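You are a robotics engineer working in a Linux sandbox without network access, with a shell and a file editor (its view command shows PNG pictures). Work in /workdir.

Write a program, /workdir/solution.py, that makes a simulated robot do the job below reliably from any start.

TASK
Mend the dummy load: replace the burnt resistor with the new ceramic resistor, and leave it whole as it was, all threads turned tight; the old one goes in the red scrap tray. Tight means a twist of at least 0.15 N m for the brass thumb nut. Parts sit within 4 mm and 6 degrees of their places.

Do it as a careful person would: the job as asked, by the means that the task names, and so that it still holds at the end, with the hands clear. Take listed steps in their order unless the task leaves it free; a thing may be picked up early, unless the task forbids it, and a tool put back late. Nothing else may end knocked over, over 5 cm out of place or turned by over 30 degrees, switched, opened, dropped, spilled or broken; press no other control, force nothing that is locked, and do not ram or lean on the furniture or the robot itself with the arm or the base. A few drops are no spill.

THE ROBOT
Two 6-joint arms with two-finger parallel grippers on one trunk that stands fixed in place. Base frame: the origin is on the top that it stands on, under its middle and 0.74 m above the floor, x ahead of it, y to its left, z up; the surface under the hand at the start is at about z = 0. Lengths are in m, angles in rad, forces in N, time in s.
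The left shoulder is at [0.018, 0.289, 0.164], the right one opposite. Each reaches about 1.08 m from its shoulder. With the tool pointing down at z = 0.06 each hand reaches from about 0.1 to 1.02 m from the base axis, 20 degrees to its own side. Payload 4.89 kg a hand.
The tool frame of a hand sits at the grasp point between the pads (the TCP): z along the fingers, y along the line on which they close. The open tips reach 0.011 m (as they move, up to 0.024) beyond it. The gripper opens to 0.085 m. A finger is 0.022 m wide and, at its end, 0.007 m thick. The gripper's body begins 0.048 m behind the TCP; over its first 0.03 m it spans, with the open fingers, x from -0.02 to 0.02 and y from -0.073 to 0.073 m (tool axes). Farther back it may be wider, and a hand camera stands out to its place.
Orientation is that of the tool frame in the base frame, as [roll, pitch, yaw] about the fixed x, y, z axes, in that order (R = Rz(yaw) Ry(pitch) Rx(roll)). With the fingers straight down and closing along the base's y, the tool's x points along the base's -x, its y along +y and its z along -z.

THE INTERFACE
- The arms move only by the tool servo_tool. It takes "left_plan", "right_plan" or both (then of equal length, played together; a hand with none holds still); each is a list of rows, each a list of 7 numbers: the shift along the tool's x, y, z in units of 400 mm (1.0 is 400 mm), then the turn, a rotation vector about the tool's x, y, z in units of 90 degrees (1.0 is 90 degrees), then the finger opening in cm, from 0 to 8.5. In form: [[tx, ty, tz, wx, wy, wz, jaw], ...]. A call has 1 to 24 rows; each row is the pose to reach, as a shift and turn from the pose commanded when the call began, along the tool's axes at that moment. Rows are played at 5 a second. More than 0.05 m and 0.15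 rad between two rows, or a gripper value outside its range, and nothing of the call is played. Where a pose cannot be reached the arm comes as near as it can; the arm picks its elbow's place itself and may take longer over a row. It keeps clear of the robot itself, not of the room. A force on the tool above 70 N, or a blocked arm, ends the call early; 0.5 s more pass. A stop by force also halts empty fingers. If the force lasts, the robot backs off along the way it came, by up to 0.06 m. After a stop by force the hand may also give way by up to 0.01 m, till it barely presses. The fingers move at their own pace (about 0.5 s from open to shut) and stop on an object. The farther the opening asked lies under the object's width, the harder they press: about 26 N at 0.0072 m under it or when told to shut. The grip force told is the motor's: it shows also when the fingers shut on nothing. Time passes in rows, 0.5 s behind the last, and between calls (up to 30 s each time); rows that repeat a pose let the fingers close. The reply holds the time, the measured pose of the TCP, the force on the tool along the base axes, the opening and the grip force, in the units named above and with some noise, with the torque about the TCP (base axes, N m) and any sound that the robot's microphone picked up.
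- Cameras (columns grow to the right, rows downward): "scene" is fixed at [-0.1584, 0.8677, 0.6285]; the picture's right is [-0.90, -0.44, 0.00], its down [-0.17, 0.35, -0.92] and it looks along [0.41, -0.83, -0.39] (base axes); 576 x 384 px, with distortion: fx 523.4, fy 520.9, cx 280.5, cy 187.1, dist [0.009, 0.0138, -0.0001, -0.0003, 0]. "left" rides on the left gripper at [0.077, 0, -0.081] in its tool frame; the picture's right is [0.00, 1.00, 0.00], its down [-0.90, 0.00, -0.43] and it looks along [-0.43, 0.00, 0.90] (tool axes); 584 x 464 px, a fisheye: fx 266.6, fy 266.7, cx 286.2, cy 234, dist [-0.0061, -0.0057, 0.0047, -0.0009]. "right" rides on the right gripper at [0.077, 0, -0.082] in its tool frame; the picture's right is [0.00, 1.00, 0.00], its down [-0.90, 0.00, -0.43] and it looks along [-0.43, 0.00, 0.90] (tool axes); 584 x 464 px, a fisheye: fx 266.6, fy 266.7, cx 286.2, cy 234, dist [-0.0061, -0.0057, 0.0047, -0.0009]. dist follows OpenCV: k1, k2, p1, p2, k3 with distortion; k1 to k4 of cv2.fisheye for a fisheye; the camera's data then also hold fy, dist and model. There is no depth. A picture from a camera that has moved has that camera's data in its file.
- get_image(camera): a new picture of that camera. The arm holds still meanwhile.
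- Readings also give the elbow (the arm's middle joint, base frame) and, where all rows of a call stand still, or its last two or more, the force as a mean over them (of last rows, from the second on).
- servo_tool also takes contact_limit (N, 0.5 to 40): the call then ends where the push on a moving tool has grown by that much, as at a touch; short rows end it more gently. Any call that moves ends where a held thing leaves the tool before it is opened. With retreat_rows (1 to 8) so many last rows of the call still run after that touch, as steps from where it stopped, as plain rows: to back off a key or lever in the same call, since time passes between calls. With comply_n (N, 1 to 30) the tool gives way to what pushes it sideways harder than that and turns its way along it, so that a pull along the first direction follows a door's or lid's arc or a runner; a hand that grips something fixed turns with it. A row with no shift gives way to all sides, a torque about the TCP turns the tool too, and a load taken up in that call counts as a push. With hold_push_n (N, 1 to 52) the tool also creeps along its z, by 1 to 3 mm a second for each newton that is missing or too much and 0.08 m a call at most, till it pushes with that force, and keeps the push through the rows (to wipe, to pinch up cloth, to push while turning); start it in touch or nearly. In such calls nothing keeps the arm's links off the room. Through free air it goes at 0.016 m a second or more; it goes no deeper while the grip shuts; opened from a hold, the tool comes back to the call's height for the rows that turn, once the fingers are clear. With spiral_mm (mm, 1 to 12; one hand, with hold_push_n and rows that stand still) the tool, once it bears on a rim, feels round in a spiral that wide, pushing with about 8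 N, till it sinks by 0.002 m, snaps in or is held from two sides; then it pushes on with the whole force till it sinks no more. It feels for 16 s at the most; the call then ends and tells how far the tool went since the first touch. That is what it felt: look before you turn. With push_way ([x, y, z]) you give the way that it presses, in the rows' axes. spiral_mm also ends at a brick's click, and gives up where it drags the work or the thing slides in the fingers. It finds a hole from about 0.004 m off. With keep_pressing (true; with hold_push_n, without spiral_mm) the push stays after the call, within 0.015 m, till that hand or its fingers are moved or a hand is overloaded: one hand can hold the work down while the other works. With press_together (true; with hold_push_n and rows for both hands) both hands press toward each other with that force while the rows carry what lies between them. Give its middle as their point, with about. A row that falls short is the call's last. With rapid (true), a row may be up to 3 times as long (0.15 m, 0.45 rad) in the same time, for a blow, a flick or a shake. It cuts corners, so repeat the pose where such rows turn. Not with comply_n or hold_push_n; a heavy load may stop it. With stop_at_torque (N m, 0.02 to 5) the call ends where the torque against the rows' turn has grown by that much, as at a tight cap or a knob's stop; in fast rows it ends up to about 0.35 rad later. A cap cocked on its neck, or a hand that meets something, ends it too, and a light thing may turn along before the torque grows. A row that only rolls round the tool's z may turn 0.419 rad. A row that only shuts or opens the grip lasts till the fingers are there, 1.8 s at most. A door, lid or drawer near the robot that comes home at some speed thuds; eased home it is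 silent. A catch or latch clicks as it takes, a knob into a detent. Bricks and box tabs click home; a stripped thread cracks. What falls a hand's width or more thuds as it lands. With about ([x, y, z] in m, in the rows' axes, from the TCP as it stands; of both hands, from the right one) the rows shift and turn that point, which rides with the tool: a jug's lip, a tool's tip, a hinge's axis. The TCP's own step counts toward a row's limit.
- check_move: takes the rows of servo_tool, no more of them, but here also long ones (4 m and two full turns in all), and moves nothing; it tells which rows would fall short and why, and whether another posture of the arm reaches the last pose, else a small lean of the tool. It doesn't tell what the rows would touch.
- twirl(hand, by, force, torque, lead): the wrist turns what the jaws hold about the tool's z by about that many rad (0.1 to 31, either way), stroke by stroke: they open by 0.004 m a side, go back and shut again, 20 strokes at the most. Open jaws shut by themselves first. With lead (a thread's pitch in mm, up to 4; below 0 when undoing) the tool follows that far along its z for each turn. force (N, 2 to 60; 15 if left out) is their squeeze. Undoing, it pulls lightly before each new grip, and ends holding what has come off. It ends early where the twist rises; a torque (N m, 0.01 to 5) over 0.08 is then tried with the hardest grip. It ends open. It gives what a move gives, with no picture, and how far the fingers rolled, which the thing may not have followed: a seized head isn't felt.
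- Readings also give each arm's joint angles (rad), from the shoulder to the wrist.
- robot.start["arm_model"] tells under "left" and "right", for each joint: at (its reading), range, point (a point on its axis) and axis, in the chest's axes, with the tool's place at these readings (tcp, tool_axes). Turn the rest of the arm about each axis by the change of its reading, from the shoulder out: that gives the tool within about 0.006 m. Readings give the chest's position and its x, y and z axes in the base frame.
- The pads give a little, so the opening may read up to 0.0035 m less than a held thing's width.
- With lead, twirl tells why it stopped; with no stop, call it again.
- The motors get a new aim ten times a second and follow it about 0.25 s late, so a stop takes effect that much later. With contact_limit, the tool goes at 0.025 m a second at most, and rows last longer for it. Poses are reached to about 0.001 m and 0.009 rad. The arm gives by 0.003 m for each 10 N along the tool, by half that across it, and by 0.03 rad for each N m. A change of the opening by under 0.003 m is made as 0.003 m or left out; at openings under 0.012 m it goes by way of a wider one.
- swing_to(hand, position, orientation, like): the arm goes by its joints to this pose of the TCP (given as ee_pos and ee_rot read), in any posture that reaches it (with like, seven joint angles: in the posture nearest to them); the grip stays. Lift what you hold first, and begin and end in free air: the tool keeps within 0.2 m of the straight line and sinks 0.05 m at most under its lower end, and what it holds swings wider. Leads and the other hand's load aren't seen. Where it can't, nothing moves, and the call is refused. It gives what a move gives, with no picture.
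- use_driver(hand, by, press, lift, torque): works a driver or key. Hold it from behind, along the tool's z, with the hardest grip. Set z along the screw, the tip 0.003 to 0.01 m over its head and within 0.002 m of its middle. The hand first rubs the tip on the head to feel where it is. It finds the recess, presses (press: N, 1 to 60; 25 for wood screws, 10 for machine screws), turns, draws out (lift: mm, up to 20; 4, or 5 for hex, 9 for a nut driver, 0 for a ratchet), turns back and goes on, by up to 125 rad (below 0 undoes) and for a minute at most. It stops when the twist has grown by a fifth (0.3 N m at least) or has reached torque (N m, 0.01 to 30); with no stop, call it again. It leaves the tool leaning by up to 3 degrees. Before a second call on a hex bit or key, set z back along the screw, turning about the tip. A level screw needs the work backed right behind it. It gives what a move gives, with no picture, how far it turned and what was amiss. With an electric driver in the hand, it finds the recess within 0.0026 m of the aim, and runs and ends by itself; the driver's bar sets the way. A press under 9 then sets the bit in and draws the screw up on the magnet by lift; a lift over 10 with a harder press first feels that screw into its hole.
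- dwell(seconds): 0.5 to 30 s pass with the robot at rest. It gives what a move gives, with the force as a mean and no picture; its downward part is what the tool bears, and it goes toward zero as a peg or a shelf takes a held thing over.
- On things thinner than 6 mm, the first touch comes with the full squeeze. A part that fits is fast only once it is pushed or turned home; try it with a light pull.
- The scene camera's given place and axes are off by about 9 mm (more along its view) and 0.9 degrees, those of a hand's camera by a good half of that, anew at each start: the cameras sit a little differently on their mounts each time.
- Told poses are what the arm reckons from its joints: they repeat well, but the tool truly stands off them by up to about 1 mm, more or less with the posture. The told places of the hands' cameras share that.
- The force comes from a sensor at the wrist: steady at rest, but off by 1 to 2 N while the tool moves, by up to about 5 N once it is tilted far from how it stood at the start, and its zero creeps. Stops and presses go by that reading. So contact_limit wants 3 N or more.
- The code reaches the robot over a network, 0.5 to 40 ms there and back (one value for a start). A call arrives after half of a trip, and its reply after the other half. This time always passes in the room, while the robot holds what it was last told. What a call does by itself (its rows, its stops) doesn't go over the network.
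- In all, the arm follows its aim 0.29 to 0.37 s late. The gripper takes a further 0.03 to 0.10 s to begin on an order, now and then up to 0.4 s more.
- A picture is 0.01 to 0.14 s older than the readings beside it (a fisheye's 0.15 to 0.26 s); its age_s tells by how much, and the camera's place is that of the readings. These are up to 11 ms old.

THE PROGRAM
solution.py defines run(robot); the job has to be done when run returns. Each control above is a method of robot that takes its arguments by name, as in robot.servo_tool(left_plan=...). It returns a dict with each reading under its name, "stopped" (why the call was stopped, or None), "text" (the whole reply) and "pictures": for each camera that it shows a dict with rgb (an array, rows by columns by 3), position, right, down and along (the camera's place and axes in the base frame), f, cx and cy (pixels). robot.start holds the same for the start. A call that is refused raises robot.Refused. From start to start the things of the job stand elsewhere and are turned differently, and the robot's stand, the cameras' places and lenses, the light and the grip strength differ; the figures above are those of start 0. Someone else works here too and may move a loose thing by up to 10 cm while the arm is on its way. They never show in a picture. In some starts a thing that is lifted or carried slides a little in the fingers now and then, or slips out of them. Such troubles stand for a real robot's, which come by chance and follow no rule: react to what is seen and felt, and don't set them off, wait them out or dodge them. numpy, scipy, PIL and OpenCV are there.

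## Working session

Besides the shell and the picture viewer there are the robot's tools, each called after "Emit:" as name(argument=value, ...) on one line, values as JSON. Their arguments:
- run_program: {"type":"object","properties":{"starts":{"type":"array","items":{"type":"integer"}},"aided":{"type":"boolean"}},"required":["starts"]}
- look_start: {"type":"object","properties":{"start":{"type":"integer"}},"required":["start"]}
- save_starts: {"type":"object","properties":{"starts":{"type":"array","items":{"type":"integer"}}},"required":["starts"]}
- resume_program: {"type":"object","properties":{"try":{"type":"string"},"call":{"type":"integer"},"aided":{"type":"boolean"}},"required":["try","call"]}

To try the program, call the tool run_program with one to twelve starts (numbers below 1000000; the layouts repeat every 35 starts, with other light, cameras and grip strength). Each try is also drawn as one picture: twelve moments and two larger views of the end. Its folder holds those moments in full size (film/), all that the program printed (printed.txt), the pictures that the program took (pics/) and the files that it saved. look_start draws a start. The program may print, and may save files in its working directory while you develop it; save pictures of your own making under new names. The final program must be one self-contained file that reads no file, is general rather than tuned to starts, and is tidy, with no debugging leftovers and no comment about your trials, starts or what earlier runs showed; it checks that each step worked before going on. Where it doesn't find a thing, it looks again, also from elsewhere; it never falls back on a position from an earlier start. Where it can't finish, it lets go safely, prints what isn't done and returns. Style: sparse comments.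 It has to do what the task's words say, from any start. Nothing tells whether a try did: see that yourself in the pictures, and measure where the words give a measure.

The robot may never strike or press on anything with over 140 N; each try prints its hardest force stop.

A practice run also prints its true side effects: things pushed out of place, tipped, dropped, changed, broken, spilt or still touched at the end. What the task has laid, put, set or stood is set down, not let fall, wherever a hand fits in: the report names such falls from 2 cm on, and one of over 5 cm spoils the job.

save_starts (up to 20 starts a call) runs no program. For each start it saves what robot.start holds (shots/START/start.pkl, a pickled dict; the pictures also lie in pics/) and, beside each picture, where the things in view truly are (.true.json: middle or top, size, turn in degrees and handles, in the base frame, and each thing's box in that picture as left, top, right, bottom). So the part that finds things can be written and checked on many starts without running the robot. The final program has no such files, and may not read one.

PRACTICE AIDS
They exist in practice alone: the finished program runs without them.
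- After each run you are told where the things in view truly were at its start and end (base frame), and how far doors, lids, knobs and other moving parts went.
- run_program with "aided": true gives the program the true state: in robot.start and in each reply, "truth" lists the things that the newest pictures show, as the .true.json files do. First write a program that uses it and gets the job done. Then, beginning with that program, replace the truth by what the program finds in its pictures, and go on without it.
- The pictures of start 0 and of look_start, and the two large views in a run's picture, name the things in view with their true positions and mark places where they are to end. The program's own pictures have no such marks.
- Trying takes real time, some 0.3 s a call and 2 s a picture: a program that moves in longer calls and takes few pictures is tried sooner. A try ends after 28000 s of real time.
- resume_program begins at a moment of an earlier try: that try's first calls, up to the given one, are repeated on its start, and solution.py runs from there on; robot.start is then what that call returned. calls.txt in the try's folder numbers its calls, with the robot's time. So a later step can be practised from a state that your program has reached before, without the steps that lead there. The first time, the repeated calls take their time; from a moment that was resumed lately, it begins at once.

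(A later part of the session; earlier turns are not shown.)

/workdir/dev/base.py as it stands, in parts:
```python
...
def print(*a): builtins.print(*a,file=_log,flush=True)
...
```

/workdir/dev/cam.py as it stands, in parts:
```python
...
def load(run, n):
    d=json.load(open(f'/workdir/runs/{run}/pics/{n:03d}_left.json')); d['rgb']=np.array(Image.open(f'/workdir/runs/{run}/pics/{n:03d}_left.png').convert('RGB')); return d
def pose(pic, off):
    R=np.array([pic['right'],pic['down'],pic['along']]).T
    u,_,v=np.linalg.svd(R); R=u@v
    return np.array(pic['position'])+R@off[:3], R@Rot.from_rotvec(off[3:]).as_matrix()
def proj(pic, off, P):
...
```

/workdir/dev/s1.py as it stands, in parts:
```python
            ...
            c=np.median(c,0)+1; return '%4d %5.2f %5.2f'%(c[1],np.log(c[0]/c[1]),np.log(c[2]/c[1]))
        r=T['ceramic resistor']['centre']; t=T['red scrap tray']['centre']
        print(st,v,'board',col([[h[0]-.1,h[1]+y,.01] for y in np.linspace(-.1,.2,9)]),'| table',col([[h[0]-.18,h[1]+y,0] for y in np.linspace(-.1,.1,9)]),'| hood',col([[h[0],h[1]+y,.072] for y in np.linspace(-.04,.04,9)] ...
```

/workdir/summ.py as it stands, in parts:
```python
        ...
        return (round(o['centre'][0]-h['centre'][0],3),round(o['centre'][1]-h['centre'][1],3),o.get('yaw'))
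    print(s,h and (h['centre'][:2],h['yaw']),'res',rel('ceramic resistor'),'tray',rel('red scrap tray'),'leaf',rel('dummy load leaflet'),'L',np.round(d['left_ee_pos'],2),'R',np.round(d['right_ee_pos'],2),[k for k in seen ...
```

View /tmp/a.png

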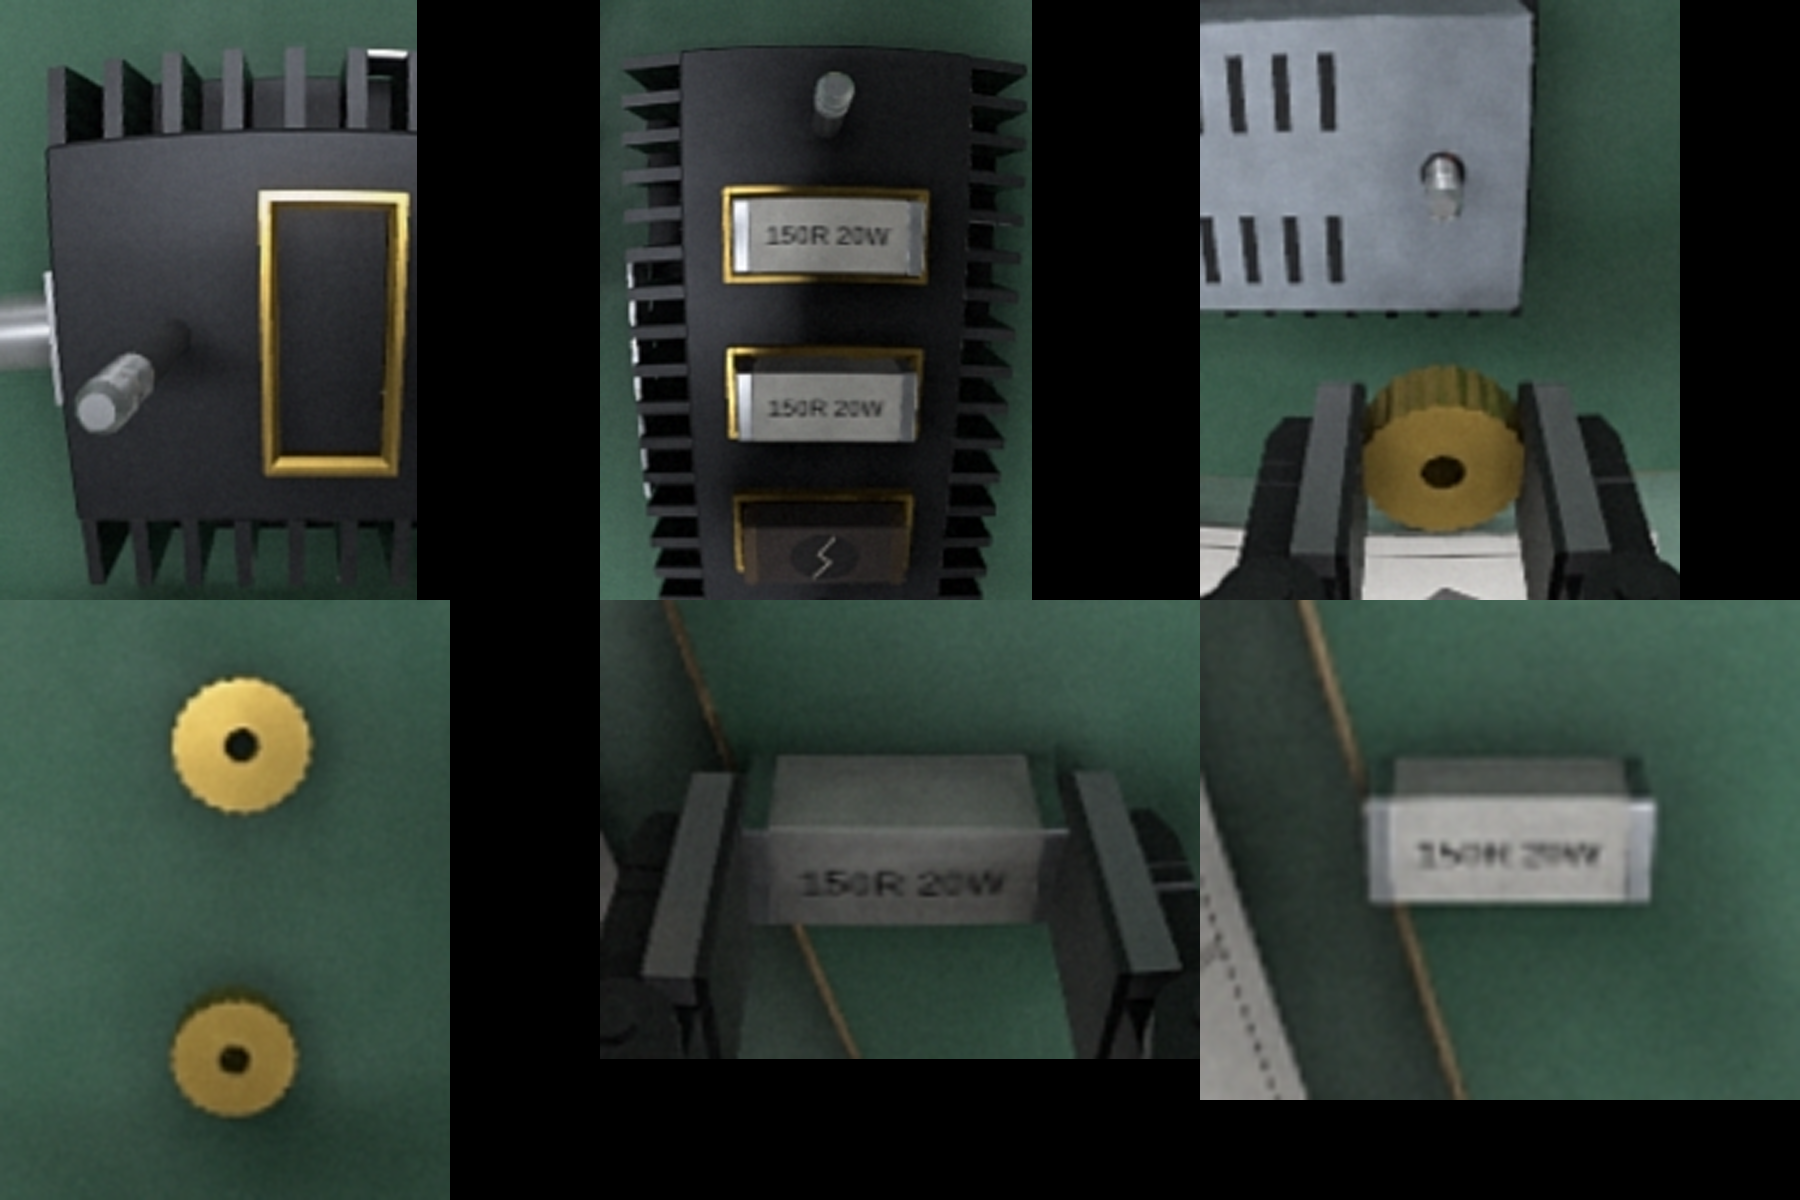

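```bash
cd /workdir/dev; cat > p1_vision.py <<'E'
"""Mend the dummy load with the right hand, guided by that hand's camera and force sensor."""
import cv2
import numpy as np
from scipy.optimize import least_squares
from scipy.spatial.transform import Rotation

HAND, SPARE = 'right', 'left'
FLIP = np.array([-1.0, 1.0, -1.0])      # tool axes to hand axes: z up, the camera on the -x side
CAMERA_BACK = 0.077
WRIST_RANGE = 2.88

BOARD_Z = 0.01
BOARD_TINT = np.array([-0.37, -0.16])   # log(R/G), log(B/G)
STUDS = (-0.064, 0.064)
POCKETS = (-0.038, 0.0, 0.038)
STUD_TOP = 0.078
PITCH = 0.001

RED, YELLOW, LIGHT = (1, -1, 0), (1, 0, -1), (0.33, 0.34, 0.33)
X, Y, Z, ROLL, TILT, YAW = range(6)
FLAT = (X, Y, YAW)


class Failure(Exception):
    """A step cannot be finished."""


class Setback(Exception):
    """A step went wrong and may be tried again."""


def frame(x=0.0, y=0.0, z=0.0, roll=0.0, tilt=0.0, yaw=0.0):
    pose = np.eye(4)
    pose[:3, :3] = Rotation.from_euler('xyz', [roll, tilt, yaw]).as_matrix()
    pose[:3, 3] = x, y, z
    return pose


def numbers(pose):
    return np.r_[pose[:3, 3], Rotation.from_matrix(pose[:3, :3]).as_euler('xyz')]


def between(first, second):
    return np.linalg.inv(first) @ second


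def carry(pose, points):
    return np.asarray(points, float) @ pose[:3, :3].T + pose[:3, 3]


def heading(pose):
    return np.arctan2(pose[1, 0], pose[0, 0])


def apart(first, second):
    return np.linalg.norm(first[:2, 3] - second[:2, 3])


def wrap(angle, period=2 * np.pi):
    return (angle + period / 2) % period - period / 2


def ramp(value, low, high):
    return np.clip((value - low) / (high - low), 0, 1)


def lattice(xs, ys, z):
    return np.stack(np.broadcast_arrays(np.asarray(xs)[:, None], np.asarray(ys)[None, :], z), -1)


def finger_reach(opening):
    return np.interp(opening, [0.025, 0.04, 0.056, 0.07, 0.085], [0.0235, 0.0225, 0.02, 0.017, 0.011])


# An edge sample is a row of six vectors: point, tangent, way out, two face normals, colour weights.
def edge_rows(points, *vectors):
    return np.stack(np.broadcast_arrays(points, *[np.asarray(v, float) for v in vectors]), 1)


def box_edges(box, colour, step=0.002):
    middle, half, unit, rows = np.array(box[:3]), np.array(box[3:]), np.eye(3), []
    for k in range(3):
        i, j = (k + 1) % 3, (k + 2) % 3
        count = max(1, int(2 * half[k] / step) - 1)
        line = middle + np.outer((np.arange(count) - (count - 1) / 2) * step, unit[k])
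        for a in (unit[i], -unit[i]):
            for b in (unit[j], -unit[j]):
                rows.append(edge_rows(line + (a + b) * half, unit[k], a + b, a, b, colour))
    return np.vstack(rows)


def circle(count):
    angle = np.arange(count) * 2 * np.pi / count
    radial = np.stack([np.cos(angle), np.sin(angle), 0 * angle], 1)
    return radial, np.cross([0, 0, 1], radial)


def disc_edges(radius, height, colour):
    radial, tangent = circle(60)
    up = np.array([0, 0, 1.0])
    return np.vstack([edge_rows(radial * radius, tangent, radial + up, up, radial, colour),
                      edge_rows(radial * radius - up * height, tangent, radial - up, -up, radial, colour)])


def hole_edges(x, radius, colour):
    radial, tangent = circle(20)
    return edge_rows(radial * radius + [x, 0, 0], tangent, -radial, (0, 0, 1), (0, 0, -1), colour)


def slot_edges(x, y):
    rows = []
    for side in (-1, 1):
        flank = lattice([x + side * 0.0015], y + np.array([-0.0045, -0.0015, 0.0015, 0.0045]), 0.0)[0]
        rows.append(edge_rows(flank, (0, 1, 0), (-side, 0, 0), (0, 0, 1), (0, 0, -1), LIGHT))
        rows.append(edge_rows([[x, y + side * 0.007, 0]], (1, 0, 0), (0, -side, 0), (0, 0, 1), (0, 0, -1), LIGHT))
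    return np.vstack(rows)


class Part:
    """A thing's model. Its origin is the middle of its top face; the fingers close along its y."""

    def __init__(self, name, size, tint, colour=RED, seat=0.0, grip=0.0, jaw=0.0, marks=(), is_round=False):
        self.name, self.size, self.tint, self.is_round = name, np.array(size), tint, is_round
        self.seat, self.grip, self.jaw = seat, grip, jaw
        self.box = np.r_[0, 0, -size[2] / 2, self.size / 2]
        self.outline = disc_edges(size[0] / 2, size[2], colour) if is_round else box_edges(self.box, colour)
        self.marks = np.vstack(marks) if marks else self.outline[:0]
        self.edges = np.vstack([self.outline, self.marks])


NUT = Part('thumb nut', (0.024, 0.024, 0.014), 'brass', YELLOW, seat=0.076, grip=0.0115, jaw=0.034,
           marks=[hole_edges(0, 0.0032, (0.6, 0.4, 0))], is_round=True)
HOOD = Part('hood', (0.158, 0.056, 0.03), 'pale', seat=0.062, grip=-0.001, jaw=0.072,
            marks=[slot_edges(0.008 * k - 0.044, y) for k in range(12) for y in (-0.015, 0.015)])
BAR = Part('clamp bar', (0.144, 0.016, 0.009), 'orange', seat=0.058, grip=0.0165, jaw=0.03,
           marks=[hole_edges(x, 0.00375, RED) for x in STUDS])
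RESISTOR = Part('new resistor', (0.016, 0.04, 0.017), 'pale', (1, -0.8, 0), seat=0.049, grip=0.011, jaw=0.052)
BURNT = Part('burnt resistor', (0.016, 0.04, 0.017), 'dark', seat=0.049, grip=0.011, jaw=0.052)
TRAY = Part('scrap tray', (0.076, 0.086, 0.024), 'red')

# The load's origin lies on the board under its middle, with x through the studs.
SINK_BOX = (0, 0, 0.016, 0.085, 0.048, 0.016)
POCKET_EDGES = np.vstack([box_edges((x, 0, 0.034, 0.012, 0.024, 0.002), YELLOW) for x in POCKETS])


def crosses(eye, points, boxes):
    """Tells for each point whether a box lies between it and the eye."""
    if len(boxes) == 0:
        return np.zeros(len(points), bool)
    boxes = np.asarray(boxes, float)[None]
    way = (points - eye)[:, None] + 1e-12
    low, high = (boxes[..., :3] - boxes[..., 3:] - eye) / way, (boxes[..., :3] + boxes[..., 3:] - eye) / way
    enter, leave = np.minimum(low, high).max(2), np.maximum(low, high).min(2)
    return ((enter < leave) & (enter < 1)).any(1)


class Camera:
    """What is learnt about the hand camera: its offset on the mount and its colour balance."""

    def __init__(self):
        self.offset = np.eye(4)
        self.gain = np.ones(3, np.float32)

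    def balance(self, view):
        rgb = view.smooth[view.tint('board') > 0.5] / self.gain
        if len(rgb) > 3000:
            red, blue = np.exp(BOARD_TINT - np.median(np.log(rgb[:, ::2] / rgb[:, 1:2]), 0))
            self.gain = np.array([red, 1, blue], np.float32) * 100 / np.median(rgb[:, 1])


class View:
    """One fisheye picture with the hand's pose and opening."""

    def __init__(self, picture, camera, hand, opening):
        self.picture, self.camera, self.hand, self.opening = picture, camera, hand, opening
        self.rgb = picture['rgb'].astype(np.float32) * camera.gain
        self.smooth = cv2.GaussianBlur(self.rgb, (0, 0), 0.9)
        left, _, right = np.linalg.svd(np.array([picture[k] for k in ('right', 'down', 'along')]).T)
        self.mount = np.eye(4)
        self.mount[:3, :3], self.mount[:3, 3] = left @ right, picture['position']

    @property
    def eye(self):
        return (self.mount @ self.camera.offset)[:3, 3]

    def project(self, points):
        pose, lens = self.mount @ self.camera.offset, self.picture
        local = (points - pose[:3, 3]) @ pose[:3, :3]
        radius = np.hypot(local[..., 0], local[..., 1]) + 1e-12
        angle = np.arctan2(radius, local[..., 2])
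        scale = angle * np.polyval(np.r_[np.asarray(lens['dist'])[::-1], 1], angle ** 2) / radius
        return local[..., :2] * scale[..., None] * [lens['f'], lens['fy']] + [lens['cx'], lens['cy']]

    def sees(self, points):
        pixel, lens = self.project(points), self.picture
        inside = (pixel > 4).all(-1) & (pixel < np.array(self.rgb.shape[1::-1]) - 5).all(-1)
        inside &= np.linalg.norm(pixel - [lens['cx'], lens['cy']], axis=-1) < 1.05 * lens['f']
        half, tip = self.opening / 2 - 0.001, finger_reach(self.opening) + 0.002
        fingers = [(0, side * (half + 0.05), 0.05 - tip, 0.013, 0.05, 0.05) for side in (-1, 1)]
        to_hand = np.linalg.inv(self.hand)
        hidden = crosses(carry(to_hand, self.eye), carry(to_hand, points).reshape(-1, 3),
                         fingers + [(0, 0, 0.08, 0.04, 0.1, 0.035)])
        return inside & ~hidden.reshape(inside.shape)

    def sample(self, image, points):
        pixel = np.atleast_3d(self.project(points).T).T.astype(np.float32) if points.ndim == 2 else \
            self.project(points).astype(np.float32)
        return cv2.remap(image, pixel[..., 0], pixel[..., 1], cv2.INTER_LINEAR)

    def tint(self, name):
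        """How well each pixel fits a colour, from 0 to 1."""
        rgb = self.smooth + 2
        red, blue, light = np.log(rgb[..., 0] / rgb[..., 1]), np.log(rgb[..., 2] / rgb[..., 1]), rgb[..., 1]
        plain = ramp(abs(red), 0.17, 0.11)
        return {
            'board': lambda: ramp(red, -0.23, -0.31) * ramp(blue, 0.02, -0.04) * ramp(light, 15, 25),
            'green': lambda: ramp(red, -0.1, -0.18) * ramp(light, 12, 22),
            'brass': lambda: ramp(red, 0.42, 0.32) * ramp(red, -0.1, -0.02) * np.maximum(
                ramp(blue, -0.25, -0.45), ramp(blue, -0.06, -0.14) * ramp(self.picture['rgb'][..., 0], 235, 250)),
            'orange': lambda: ramp(red, 0.25, 0.4) * ramp(red + 2 * blue, 0.4, 0.2),
            'red': lambda: ramp(red, 0.4, 0.6) * ramp(red + 2 * blue, 0.2, 0.4),
            'pale': lambda: plain * ramp(abs(blue), 0.25, 0.15) * ramp(light, 50, 75),
            'dark': lambda: ramp(abs(red), 0.28, 0.18) * ramp(light, 75, 55),
        }[name]().astype(np.float32)

    def find_edges(self, edges, pose, reach, blinds=()):
        """Looks across each visible edge for the steepest step in its colour, within reach pixels."""
        eye = carry(np.linalg.inv(pose), self.eye)
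        facing = np.einsum('nkj,nj->nk', edges[:, 3:5], eye - edges[:, 0]) > 0
        edges = edges[facing[:, 0] != facing[:, 1]]
        edges = edges[self.sees(carry(pose, edges[:, 0])) & ~crosses(eye, edges[:, 0], blinds)]
        if len(edges) == 0:
            return np.zeros((0, 3)), np.zeros((0, 2)), np.zeros((0, 2)), np.zeros(0, bool)
        pixel, ahead, out = (self.project(carry(pose, edges[:, 0] + 1e-4 * way))
                             for way in (0, edges[:, 1], edges[:, 2]))
        along = (ahead - pixel) / (np.linalg.norm(ahead - pixel, axis=1, keepdims=True) + 1e-12)
        normal = along[:, ::-1] * [1, -1]
        normal *= np.sign(((out - pixel) * normal).sum(1, keepdims=True))
        steps = np.arange(-reach - 1.5, reach + 1.6, 0.5)
        profile = 0
        for aside in (-1, 0, 1):
            spots = ((pixel + aside * along)[:, None] + steps[:, None] * normal[:, None]).astype(np.float32)
            colours = cv2.remap(self.rgb, spots[..., 0], spots[..., 1], cv2.INTER_CUBIC)
            profile = profile + np.einsum('nsc,nc->ns', colours, edges[:, 5]) / 3
        drop = profile[:, :-4] + profile[:, 1:-3] - profile[:, 3:-1] - profile[:, 4:]
        best, rows = drop[:, 1:-1].argmax(1) + 1, np.arange(len(edges))
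        before, peak, after = (drop[rows, best + k] for k in (-1, 0, 1))
        shift = steps[best + 2] + 0.25 * np.clip((before - after) / (before - 2 * peak + after - 1e-6), -2, 2)
        return edges[:, 0], pixel + shift[:, None] * normal, normal, peak > 12


def fit(views, edges, pose, free=FLAT, reaches=(5, 3, 2, 1.5), blinds=(), calibrate=False):
    """Moves the pose along its free axes till the edges lie on the pictures; gives it and the share that does."""
    camera, free, share = views[0].camera, list(free), 0.0
    for reach in reaches:
        found = [view.find_edges(edges, pose, reach, blinds) for view in views]
        if sum(strong.sum() for *_, strong in found) < 12:
            return pose, 0.0
        offset = camera.offset

        def moved(values):
            change = np.zeros(6)
            change[free] = values[1:len(free) + 1]
            if calibrate:
                camera.offset = offset @ frame(*values[-6:])
            return pose @ frame(*change)

        def misses(values):
            trial = moved(values)
            gaps = [((view.project(carry(trial, points)) - pixel) * normal).sum(1)[strong]
                    for view, (points, pixel, normal, strong) in zip(views, found)]
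            return np.r_[np.concatenate(gaps) + 1000 * values[0], 2000 * values[0], 20 * values[1:]]

        result = least_squares(misses, np.zeros(1 + len(free) + 6 * calibrate), loss='cauchy',
                               f_scale=reach / 4, x_scale='jac', max_nfev=15)
        pose = moved(result.x)
        share = (abs(result.fun[:-len(result.x)]) < 0.9).sum() / sum(len(points) for points, *_ in found)
    return pose, share


def candidates(view, part, z, ground='green', size=None, cell=0.002):
    """Poses at height z where the part's colour fills its outline, with the ground around it; best first."""
    size = part.size if size is None else size
    xs, ys = (np.arange(-reach, reach, cell) + middle for reach, middle in zip((0.3, 0.46), view.eye))
    points = lattice(xs, ys, z)
    seen = view.sees(points)
    own = view.sample(view.tint(part.tint), points) * seen
    around = view.sample(view.tint(ground), points) * seen if ground else 1 - own
    span = int((np.hypot(*size[:2]) / 2 + 0.016) / cell)
    grid = lattice(*[np.arange(-span, span + 1) * cell] * 2, 0.0)
    best, turn = np.full(own.shape, -1.0), np.zeros(own.shape)
    for yaw in [0.0] if part.is_round else np.linspace(0, np.pi, 36, endpoint=False):
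        local = abs(carry(frame(yaw=-yaw), grid)[..., :2])
        gap = np.linalg.norm(local, axis=-1) - size[0] / 2 if part.is_round else (local - size[:2] / 2).max(-1)
        inside, ring = ramp(gap, 0, -cell), 1.0 * ((gap > 0.003) & (gap < 0.012))
        score = cv2.filter2D(own, -1, inside / inside.sum()) * cv2.filter2D(around, -1, ring / ring.sum())
        turn[score > best] = yaw
        best = np.maximum(best, score)
    found = []
    while len(found) < 5 and best.max() > 0.3:
        i, j = np.unravel_index(best.argmax(), best.shape)
        found.append((frame(xs[i], ys[j], z, yaw=turn[i, j]), best[i, j]))
        best[np.hypot(*(points[..., :2] - points[i, j, :2]).transpose(2, 0, 1)) < max(size[:2]) * 0.8] = 0
    return found
E
cat > vt.py <<'E'
from p1_vision import *
import pickle,time
from PIL import Image
np.set_printoptions(linewidth=200,suppress=True,precision=2)
def V(path,cam,opening=0.085):
    d=pickle.load(open('/workdir/runs/'+path+'.pkl','rb'))
    H=np.eye(4); H[:3,:3]=d['R']*FLIP; H[:3,3]=d['p']
    v=View(d['pic'],cam,H,d.get('opening',opening)); v.truth=d['truth']; return v
def CAM(st):
    c=Camera()
    for i in range(2): c.balance(V(f'009_start{st}/v00',c))
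    return c
def draw(v,edges,pose,reach=1.5,blinds=(),zoom=3,size=600):
    P,px,n,s=v.find_edges(edges,pose,reach,blinds); uv=v.project(carry(pose,P))
    c=(uv.max(0)+uv.min(0))/2; z=min(8,size/((uv.max(0)-uv.min(0)).max()+30))
    M=np.array([[z,0,size/2-z*c[0]],[0,z,size/2-z*c[1]]]); im=cv2.warpAffine(np.clip(v.rgb*1.3,0,255).astype(np.uint8),M,(size,size),flags=cv2.INTER_CUBIC)
    for a,b,k,m in zip(uv,px,s,n):
        ok=k and abs((a-b)@m)<0.9
        cv2.circle(im,tuple(np.round((M@np.r_[a,1])*16).astype(int)),20,(0,255,255) if ok else (255,0,255),-1,cv2.LINE_AA,4)
    return im
def sheet(ims,cols,f='/tmp/a.png'):
    while len(ims)%cols: ims.append(ims[0]*0)
    Image.fromarray(np.vstack([np.hstack(ims[i:i+cols]) for i in range(0,len(ims),cols)])).save(f)
def mm(p): n=numbers(p); return np.r_[n[:3]*1000,np.degrees(n[3:])]
E
cat > v1.py <<'E'
from vt import *
for st in (0,1,4,7,21,34):
    c=CAM(st); v=V(f'009_start{st}/v00',c); print(st,c.gain)
    T={o['name']:o for o in v.truth if 'centre' in o}
    for part,z,g,n in ((NUT,0.086,None,'brass thumb nut'),(HOOD,0.072,None,'grey vented hood'),(RESISTOR,0.027,'green','ceramic resistor'),(TRAY,0.034,'green','red scrap tray'),(BAR,0.019,'green','')):
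        t=time.time(); f=candidates(v,part,z,g)
        print('  ',part.name,T.get(n,{}).get('centre'),T.get(n,{}).get('yaw'),[(mm(p)[[0,1,5]].round().tolist(),round(s,2)) for p,s in f],round(time.time()-t,2))
E
python v1.py
```

```text
0 [0.86 0.85 0.86]
   thumb nut [0.33, -0.034, 0.079] -90.0 [([328.0, -31.0, 0.0], np.float64(0.99)), ([328.0, 99.0, 0.0], np.float64(0.99)), ([558.0, 33.0, 0.0], np.float64(0.91)), ([522.0, -41.0, 0.0], np.float64(0.83)), ([578.0, 91.0, 0.0], np.float64(0.74))] 0.15
   hood [0.33, 0.03, 0.057] -90.0 [([326.0, 33.0, 90.0], np.float64(0.73)), ([480.0, 89.0, 85.0], np.float64(0.65)), ([476.0, -147.0, 90.0], np.float64(0.63)), ([590.0, -79.0, 0.0], np.float64(0.52)), ([590.0, 153.0, 50.0], np.float64(0.33))] 0.45
   new resistor [0.438, -0.095, 0.019] 76.0 [([436.0, -91.0, 75.0], np.float64(0.92)), ([186.0, 301.0, 0.0], np.float64(0.87)), ([186.0, 269.0, 0.0], np.float64(0.86)), ([486.0, 161.0, 175.0], np.float64(0.54)), ([476.0, -215.0, 0.0], np.float64(0.51))] 0.66
   scrap tray [0.255, -0.185, 0.022] -90.0 [([252.0, -187.0, 0.0], np.float64(0.7))] 0.56
   clamp bar None None [] 0.62
1 [1.39 1.3  1.36]
   thumb nut [0.28, 0.016, 0.079] -90.0 [([279.0, 12.0, 0.0], np.float64(0.99)), ([279.0, 140.0, 0.0], np.float64(0.99)), ([511.0, 114.0, 0.0], np.float64(0.9)), ([459.0, -14.0, 0.0], np.float64(0.8)), ([477.0, 40.0, 0.0], np.float64(0.77))] 0.11
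   hood [0.28, 0.08, 0.057] -90.0 [([277.0, 74.0, 90.0], np.float64(0.78)), ([431.0, 166.0, 90.0], np.float64(0.68)), ([431.0, -64.0, 85.0], np.float64(0.56)), ([531.0, 20.0, 100.0], np.float64(0.35))] 0.49
   new resistor [0.388, 0.033, 0.019] 64.0 [([389.0, 28.0, 65.0], np.float64(0.92)), ([145.0, 308.0, 0.0], np.float64(0.85)), ([147.0, 340.0, 0.0], np.float64(0.69)), ([443.0, 250.0, 115.0], np.float64(0.52)), ([447.0, -148.0, 55.0], np.float64(0.5))] 0.64
   scrap tray [0.205, -0.135, 0.022] -90.0 [([205.0, -134.0, 175.0], np.float64(0.73))] 0.55
   clamp bar None None [] 0.66
4 [0.93 0.95 1.02]
   thumb nut [0.33, 0.066, 0.079] -90.0 [([321.0, 200.0, 0.0], np.float64(0.99)), ([323.0, 72.0, 0.0], np.float64(0.98)), ([559.0, 228.0, 0.0], np.float64(0.88)), ([503.0, 92.0, 0.0], np.float64(0.81)), ([525.0, 150.0, 0.0], np.float64(0.78))] 0.11
   hood [0.33, 0.13, 0.057] -90.0 [([321.0, 134.0, 90.0], np.float64(0.76)), ([481.0, 264.0, 90.0], np.float64(0.69)), ([479.0, 42.0, 90.0], np.float64(0.54))] 0.45
   new resistor [0.349, -0.011, 0.019] 50.0 [([341.0, -6.0, 50.0], np.float64(1.0)), ([181.0, 398.0, 0.0], np.float64(0.88)), ([181.0, 366.0, 0.0], np.float64(0.86)), ([481.0, -24.0, 0.0], np.float64(0.53)), ([487.0, 344.0, 0.0], np.float64(0.52))] 0.63
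   scrap tray [0.255, -0.085, 0.022] -90.0 [([247.0, -84.0, 0.0], np.float64(0.73))] 0.54
   clamp bar None None [] 0.63
7 [1.33 1.34 1.43]
   thumb nut [0.33, -0.034, 0.079] -90.0 [([326.0, 94.0, 0.0], np.float64(1.0)), ([328.0, -34.0, 0.0], np.float64(0.99)), ([562.0, 142.0, 0.0], np.float64(0.84)), ([498.0, -82.0, 0.0], np.float64(0.83)), ([502.0, 6.0, 0.0], np.float64(0.82))] 0.1
   hood [0.33, 0.03, 0.057] -90.0 [([326.0, 30.0, 90.0], np.float64(0.79)), ([480.0, 178.0, 90.0], np.float64(0.68)), ([476.0, -46.0, 90.0], np.float64(0.57)), ([592.0, -98.0, 0.0], np.float64(0.34)), ([588.0, 112.0, 115.0], np.float64(0.3))] 0.44
   new resistor [0.426, -0.1, 0.019] -155.0 [([422.0, -100.0, 20.0], np.float64(0.96)), ([188.0, 292.0, 0.0], np.float64(0.87)), ([188.0, 260.0, 0.0], np.float64(0.84)), ([476.0, -112.0, 0.0], np.float64(0.52)), ([358.0, 102.0, 5.0], np.float64(0.49))] 0.65
   scrap tray [0.255, -0.185, 0.022] -90.0 [([252.0, -188.0, 0.0], np.float64(0.68))] 0.54
   clamp bar None None [] 0.61
21 [0.95 0.99 1.04]
   thumb nut [0.33, -0.084, 0.079] -90.0 [([321.0, 44.0, 0.0], np.float64(0.99)), ([321.0, -90.0, 0.0], np.float64(0.98)), ([569.0, 42.0, 0.0], np.float64(0.94)), ([511.0, -96.0, 0.0], np.float64(0.88)), ([591.0, 106.0, 0.0], np.float64(0.87))] 0.11
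   hood [0.33, -0.02, 0.057] -90.0 [([481.0, 86.0, 90.0], np.float64(0.71)), ([321.0, -22.0, 90.0], np.float64(0.69)), ([481.0, -144.0, 85.0], np.float64(0.54)), ([587.0, -74.0, 95.0], np.float64(0.45))] 0.47
   new resistor [0.409, -0.02, 0.019] -161.0 [([401.0, -24.0, 20.0], np.float64(0.98)), ([179.0, 252.0, 0.0], np.float64(0.87)), ([179.0, 220.0, 0.0], np.float64(0.85)), ([485.0, 166.0, 0.0], np.float64(0.52)), ([497.0, -234.0, 60.0], np.float64(0.51))] 0.62
   scrap tray [0.255, -0.235, 0.022] -90.0 [([241.0, -230.0, 90.0], np.float64(0.7))] 0.55
   clamp bar None None [] 0.59
34 [1.35 1.33 1.44]
   thumb nut [0.38, 0.116, 0.079] -90.0 [([383.0, 242.0, 0.0], np.float64(0.99)), ([385.0, 112.0, 0.0], np.float64(0.99)), ([615.0, 282.0, 0.0], np.float64(0.87)), ([557.0, 144.0, 0.0], np.float64(0.84)), ([579.0, 202.0, 0.0], np.float64(0.78))] 0.1
   hood [0.38, 0.18, 0.057] -90.0 [([383.0, 176.0, 90.0], np.float64(0.8)), ([533.0, 320.0, 90.0], np.float64(0.66)), ([531.0, 92.0, 90.0], np.float64(0.54))] 0.43
   new resistor [0.465, 0.238, 0.019] 178.0 [([469.0, 234.0, 0.0], np.float64(0.98)), ([243.0, 408.0, 0.0], np.float64(0.82)), ([243.0, 442.0, 5.0], np.float64(0.82)), ([417.0, 102.0, 175.0], np.float64(0.5)), ([417.0, 248.0, 5.0], np.float64(0.5))] 0.64
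   scrap tray [0.305, -0.035, 0.022] -90.0 [([311.0, -26.0, 90.0], np.float64(0.67))] 0.54
   clamp bar None None [] 0.64
```

```bash
cd /workdir/dev; python - <<'E'
s=open('p1_vision.py').read()
s=s.replace("""        gap = np.linalg.norm(local, axis=-1) - size[0] / 2 if part.is_round else (local - size[:2] / 2).max(-1)
        inside, ring = ramp(gap, 0, -cell), 1.0 * ((gap > 0.003) & (gap < 0.012))
        score = cv2.filter2D(own, -1, inside / inside.sum()) * cv2.filter2D(around, -1, ring / ring.sum())
""","""        beyond = local - size[:2] / 2
        gap = np.linalg.norm(local, axis=-1) - size[0] / 2 if part.is_round else beyond.max(-1)
        ring, ends = (gap > 0.003) & (gap < 0.012), beyond[..., 0] > beyond[..., 1]
        score = mean_over(own, ramp(gap, 0, -cell)) * np.minimum(mean_over(around, ring & ends),
                                                                 mean_over(around, ring & ~ends))
""")
s=s.replace('''def candidates(''','''def mean_over(image, mask):
    return cv2.filter2D(image, -1, (mask / mask.sum()).astype(np.float32))


def candidates(''')
s=s.replace("""        pixel = np.atleast_3d(self.project(points).T).T.astype(np.float32) if points.ndim == 2 else \\
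            self.project(points).astype(np.float32)
""","""        pixel = self.project(points).astype(np.float32)
""")
s+='''

def calibrate(views, hood):
    """Finds the camera's offset and the hood's pose together: first by the nuts, then by the slots."""
    camera, sightings = views[0].camera, []
    for view in views:
        nuts = [pose for pose, _ in candidates(view, NUT, hood[2, 3] + 0.011, None)]
        for x in STUDS:
            stud = hood @ frame(x, 0, 0.011)
            near = [nut for nut in nuts if apart(nut, stud) < 0.03]
            rim = carry(stud, circle(8)[0] * 0.018)
            if near and view.sees(rim).all():
                sightings.append((view, np.array([x, 0, 0.011]), view.project(near[0][:3, 3])))
    if len(sightings) < 6:
        return hood, 0.0
    offset = camera.offset

    def misses(values):
        camera.offset = offset @ frame(*values[3:])
        pose = hood @ frame(values[0], values[1], yaw=values[2])
        return np.concatenate([view.project(carry(pose, point)) - pixel for view, point, pixel in sightings])

    values = least_squares(misses, np.zeros(6), loss='soft_l1', x_scale='jac').x
    camera.offset = offset @ frame(*values[3:])
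    hood = hood @ frame(values[0], values[1], yaw=values[2])
    return fit(views, HOOD.marks, hood, (X, Y, Z, YAW), (4, 3, 3, 2, 1.5, 1.5), calibrate=True)
'''
open('p1_vision.py','w').write(s)
E
cat > v2.py <<'E'
from vt import *
for st in (0,1,4,7,21,34):
    c=CAM(st); v=V(f'009_start{st}/v00',c)
    T={o['name']:o for o in v.truth if 'centre' in o}; h=T['grey vented hood']['centre']
    print([(mm(p)[[0,1,5]].round().tolist(),round(float(s),2)) for p,s in candidates(v,RESISTOR,0.027)])
    n=[p for p,s in candidates(v,NUT,0.086,None)][:2]; d=n[0][:2,3]-n[1][:2,3]
    hood=frame(*(n[0][:2,3]+n[1][:2,3])/2,0.072,yaw=np.arctan2(d[1],d[0])%np.pi)
    for sel in ((1,3,4,5,7,9),(1,3,4,5,7),(1,3,5,7),range(1,13)):
        c.offset=np.eye(4); t=time.time()
        vs=[V(f'009_start{st}/v%02d'%i,c) for i in sel]
        p,s=calibrate(vs,hood)
        print(st,len(sel),'hood err',mm(p)-[h[0]*1000,h[1]*1000,72,0,0,90],round(s,2),'off',mm(c.offset),round(time.time()-t,1))
    pickle.dump(c,open(f'cam{st}.pkl','wb'))
    out=[]
    for i in range(1,13):
        w=V(f'009_start{st}/v%02d'%i,c); q,s=fit([w],HOOD.edges,p@frame(.001,.001)); out.append([*(mm(q)-mm(p))[[0,1,5]],s])
    print(np.array(out).T)
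E
python v2.py
```

```text
[([436.0, -91.0, 75.0], 0.9), ([186.0, 303.0, 10.0], 0.68), ([184.0, 271.0, 20.0], 0.66), ([496.0, 173.0, 105.0], 0.52), ([476.0, -213.0, 0.0], 0.49)]
0 6 hood err [-1.05 -0.1   0.64  0.    0.   -0.01] 1.0 off [-4.24 -4.2   4.91 -0.5   0.03  0.23] 1.1
0 5 hood err [-1.05 -0.07  0.56  0.    0.    0.04] 1.0 off [-4.27 -4.28  5.   -0.49  0.06  0.19] 0.8
0 4 hood err [-1.03 -0.06  0.38  0.    0.    0.01] 1.0 off [-3.84 -4.3   5.12 -0.46 -0.11  0.16] 0.6
0 12 hood err [-1.06 -0.13  0.67  0.    0.   -0.03] 1.0 off [-4.06 -4.15  4.87 -0.5  -0.04  0.21] 1.8
[[ 0.11 -0.12 -0.12  0.01 -0.06  0.01 -0.02 -0.03 -0.01 -0.14 -0.05 -0.18]
 [ 0.06 -0.05  0.05 -0.1  -0.07 -0.05  0.1   0.1  -0.05 -0.08  0.08 -0.03]
 [ 0.05  0.16  0.04 -0.15 -0.02  0.03  0.04  0.07  0.02  0.01  0.12 -0.24]
 [ 0.65  0.71  0.68  0.64  0.62  0.64  0.63  0.61  0.58  0.65  0.62  0.65]]
[([387.0, 28.0, 60.0], 0.9), ([145.0, 308.0, 20.0], 0.64), ([145.0, 340.0, 160.0], 0.58), ([443.0, 250.0, 105.0], 0.49), ([439.0, -134.0, 0.0], 0.49)]
1 6 hood err [-0.36  0.39  0.44  0.    0.   -0.05] 1.0 off [ 4.43  3.92 -1.09  0.52  0.2  -0.48] 1.1
1 5 hood err [-0.32  0.43  0.45  0.    0.    0.05] 1.0 off [ 4.42  3.99 -1.04  0.56  0.24 -0.58] 0.9
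1 4 hood err [-0.31  0.43  0.49  0.    0.    0.08] 1.0 off [ 4.17  4.02 -1.1   0.56  0.34 -0.57] 0.6
1 12 hood err [-0.32  0.38  0.54  0.    0.   -0.06] 1.0 off [ 4.44  4.21 -1.1   0.6   0.19 -0.47] 1.9
[[ 0.11 -0.01 -0.12  0.08 -0.11  0.1  -0.09 -0.26 -0.24  0.04 -0.06  0.01]
 [ 0.04  0.05 -0.03 -0.01  0.03 -0.03  0.05 -0.   -0.08 -0.03  0.03 -0.01]
 [-0.    0.01  0.01  0.03  0.   -0.04  0.    0.03 -0.02  0.04  0.21 -0.08]
 [ 0.65  0.74  0.71  0.66  0.61  0.63  0.63  0.61  0.61  0.62  0.64  0.66]]
[([341.0, -6.0, 50.0], 1.0), ([181.0, 398.0, 170.0], 0.69), ([181.0, 366.0, 20.0], 0.64), ([491.0, -38.0, 70.0], 0.51), ([487.0, 342.0, 0.0], 0.5)]
4 6 hood err [ 0.05 -0.71  0.22  0.    0.   -0.06] 1.0 off [-7.55  3.22  4.42 -0.71  0.15  0.37] 1.0
4 5 hood err [ 0.09 -0.66  0.22  0.    0.    0.05] 1.0 off [-7.58  3.36  4.5  -0.63  0.2   0.27] 0.8
4 4 hood err [ 0.14 -0.65 -0.11  0.    0.    0.05] 1.0 off [-7.35  3.33  4.8  -0.58  0.11  0.23] 0.6
4 12 hood err [ 0.01 -0.68  0.25  0.    0.   -0.07] 1.0 off [-7.6   3.32  4.38 -0.67  0.15  0.38] 1.8
[[ 0.07 -0.21 -0.14  0.02  0.05  0.27  0.09 -0.02 -0.17 -0.17 -0.21 -0.19]
 [ 0.05 -0.06 -0.11 -0.08 -0.1  -0.01  0.06  0.09 -0.17  0.09 -0.02  0.26]
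 [ 0.03  0.11 -0.02 -0.03  0.   -0.01  0.02  0.09  0.01  0.01  0.17 -0.12]
 [ 0.64  0.72  0.72  0.64  0.6   0.65  0.62  0.6   0.6   0.63  0.64  0.65]]
[([422.0, -100.0, 25.0], 0.96), ([190.0, 294.0, 25.0], 0.69), ([188.0, 262.0, 20.0], 0.65), ([488.0, -126.0, 70.0], 0.49), ([500.0, 274.0, 125.0], 0.47)]
7 6 hood err [ 0.81  0.28  1.38  0.    0.   -0.06] 0.99 off [-2.13  3.91  1.57  0.09  0.31  0.26] 0.9
7 5 hood err [ 0.76  0.27  1.39  0.    0.   -0.15] 0.99 off [-2.16  3.9   1.55  0.09  0.29  0.35] 0.9
7 4 hood err [ 0.7   0.26  1.75  0.    0.   -0.14] 1.0 off [-2.36  4.01  1.24  0.06  0.37  0.37] 0.8
7 12 hood err [ 0.83  0.32  1.38  0.    0.   -0.01] 1.0 off [-2.13  3.98  1.71  0.12  0.32  0.2 ] 2.0
[[ 0.05  0.01 -0.1   0.14 -0.3   0.14 -0.12 -0.13  0.21 -0.07 -0.02 -0.02]
 [-0.15  0.07  0.06 -0.02  0.02  0.05 -0.06 -0.01 -0.06  0.05 -0.08  0.09]
 [ 0.03  0.01 -0.04  0.06 -0.01  0.    0.01  0.04 -0.08  0.02  0.05 -0.13]
 [ 0.62  0.7   0.69  0.64  0.61  0.63  0.62  0.61  0.61  0.62  0.62  0.61]]
[([401.0, -22.0, 20.0], 0.98), ([177.0, 252.0, 160.0], 0.69), ([179.0, 220.0, 20.0], 0.66), ([493.0, 180.0, 110.0], 0.5), ([499.0, -234.0, 55.0], 0.49)]
21 6 hood err [-0.66 -0.53  1.26  0.    0.   -0.03] 1.0 off [ 1.56  2.41 17.1  -0.07  0.39 -0.22] 0.9
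21 5 hood err [-0.7  -0.54  1.28  0.    0.   -0.06] 1.0 off [ 1.55  2.42 17.07 -0.07  0.38 -0.19] 0.8
21 4 hood err [-0.78 -0.54  1.63  0.    0.   -0.18] 1.0 off [ 2.16  2.51 16.74 -0.1   0.09 -0.18] 0.7
21 12 hood err [-0.72 -0.53  1.07  0.    0.   -0.01] 1.0 off [ 1.63  2.03 17.13 -0.18  0.37 -0.24] 1.9
[[-0.12 -0.19 -0.01  0.18  0.12 -0.14 -0.04  0.    0.14 -0.   -0.05  0.04]
 [-0.02  0.16  0.04 -0.04  0.1  -0.05 -0.03  0.05 -0.07  0.05 -0.25 -0.18]
 [ 0.02 -0.03  0.06 -0.04 -0.03  0.01  0.05 -0.02 -0.05  0.04  0.09 -0.19]
 [ 0.64  0.69  0.73  0.63  0.62  0.66  0.61  0.58  0.6   0.64  0.61  0.61]]
[([469.0, 234.0, 0.0], 0.96), ([245.0, 444.0, 25.0], 0.68), ([243.0, 410.0, 20.0], 0.64), ([419.0, 102.0, 0.0], 0.47), ([541.0, 400.0, 0.0], 0.47)]
34 6 hood err [-0.57  0.89  0.37  0.    0.    0.04] 1.0 off [ 2.72 -2.88  3.09  0.47  0.19  0.38] 1.0
34 5 hood err [-0.58  0.9   0.42  0.    0.    0.04] 1.0 off [ 2.72 -2.75  3.08  0.51  0.19  0.38] 0.8
34 4 hood err [-0.58  0.9   0.41  0.    0.    0.  ] 1.0 off [ 2.99 -2.74  3.09  0.52  0.08  0.37] 0.7
34 12 hood err [-0.51  0.88  0.48  0.    0.   -0.02] 1.0 off [ 2.89 -2.52  3.07  0.58  0.11  0.41] 2.0
[[-0.09 -0.01 -0.15 -0.1  -0.03  0.11 -0.12 -0.06  0.02  0.02 -0.12  0.18]
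 [ 0.03  0.06 -0.03 -0.08  0.    0.03  0.04 -0.13 -0.01 -0.06  0.15 -0.01]
 [-0.01 -0.07 -0.02 -0.01 -0.03  0.01  0.   -0.01  0.04 -0.    0.08 -0.21]
 [ 0.64  0.68  0.61  0.65  0.62  0.62  0.63  0.58  0.62  0.62  0.58  0.63]]
```

```bash
cd /workdir/dev; cat > v3.py <<'E'
from vt import *
c=pickle.load(open('cam0.pkl','rb'))
dev=frame(0.3289,0.0299,0.0106,yaw=np.pi/2); ims=[]
res=lambda xs:[RESISTOR.box+[x,0,.049,0,0,0] for x in xs]
bar=[BAR.box+[0,0,.058,0,0,0]]
for n,bl,op in (('010_start0/f1',res(POCKETS),.054),('010_start0/g0',res(POCKETS[1:]),.085),('010_start0/g1',res(POCKETS[1:]),.085),('010_start0/h7',res(POCKETS),.054),('011_start0/i3',res(POCKETS)+bar,.032),('010_start0/f4',res(POCKETS[1:]),.04)):
    v=V(n,c,op); p,s=fit([v],POCKET_EDGES,dev@frame(.002,-.002,yaw=.02),blinds=bl); print(n,mm(p)-mm(dev),round(s,2)); ims.append(draw(v,POCKET_EDGES,p,blinds=bl))
sheet(ims,3)
ims=[]
for n,part,z,op in (('010_start0/g1',BAR,.0196,.085),('011_start0/i3',BAR,.0686,.032),('010_start0/h1',RESISTOR,.0276,.054),('010_start0/f6',TRAY,.0346,.054),('011_start0/n0',NUT,.0246,.034),('009_start0/v09',NUT,.0866,.085)):
    v=V(n,c,op); f=candidates(v,part,z,None)
    print(n,[(mm(p)[[0,1,5]].round().tolist(),round(float(s),2)) for p,s in f]); 
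    p,s=fit([v],part.edges,f[0][0],(X,Y) if part.is_round else FLAT,(8,5,3,2,1.5)); print('   ',mm(p),round(s,2),[(o['centre'],o['yaw']) for o in v.truth if part.name.split()[-1] in o['name'] and 'centre' in o]); ims.append(draw(v,part.edges,p))
sheet(ims,3,'/tmp/b.png')
E
python v3.py
```

```text
010_start0/f1 [-0.19 -0.51  0.    0.    0.   -0.12] 0.79
010_start0/g0 [-0.27 -0.04  0.    0.    0.    0.04] 0.89
010_start0/g1 [-0.56  0.1   0.    0.    0.   -0.24] 0.73
010_start0/h7 [-0.57  3.33  0.    0.    0.   -0.11] 0.74
011_start0/i3 [-0.09 -1.18  0.    0.    0.   -0.08] 0.77
010_start0/f4 [-0.21 -0.96  0.    0.    0.   -0.11] 0.74
010_start0/g1 [([228.0, -39.0, 90.0], 0.99)]
    [228.75 -39.37  19.6    0.     0.    89.96] 0.95 [([0.23, -0.039, 0.015], -90.0)]
011_start0/i3 [([329.0, 32.0, 90.0], 0.96)]
    [328.95  28.86  68.6    0.     0.    90.03] 0.95 [([0.33, 0.03, 0.064], -90.0)]
010_start0/h1 [([435.0, -98.0, 75.0], 0.97), ([499.0, 18.0, 80.0], 0.68), ([483.0, -220.0, 170.0], 0.62), ([493.0, -94.0, 155.0], 0.6), ([617.0, -114.0, 80.0], 0.59)]
    [436.88 -95.34  27.6    0.     0.    75.87] 0.77 [([0.33, 0.068, 0.051], -90.0), ([0.33, 0.03, 0.051], -90.0), ([0.438, -0.095, 0.019], 76.0), ([0.255, -0.185, 0.023], 0.0)]
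010_start0/f6 [([252.0, -186.0, 0.0], 0.79)]
    [ 253.97 -185.14   34.6     0.      0.     -0.09] 1.0 [([0.255, -0.185, 0.022], -90.0)]
011_start0/n0 [([389.0, 229.0, 0.0], 1.0), ([329.0, 231.0, 0.0], 0.99), ([351.0, 321.0, 0.0], 0.56), ([287.0, 321.0, 0.0], 0.55), ([333.0, 377.0, 0.0], 0.53)]
    [390.7  229.18  24.6    0.     0.     0.  ] 0.75 [([0.391, 0.229, 0.017], -73.0), ([0.329, 0.231, 0.017], -46.0)]
009_start0/v09 [([330.0, 86.0, 0.0], 0.88), ([510.0, -46.0, 0.0], 0.75), ([332.0, -32.0, 0.0], 0.7), ([576.0, 40.0, 0.0], 0.66), ([558.0, 32.0, 0.0], 0.48)]
    [328.84  96.87  86.6    0.     0.     0.  ] 0.67 [([0.33, 0.094, 0.079], -90.0), ([0.33, -0.034, 0.079], -90.0)]
```

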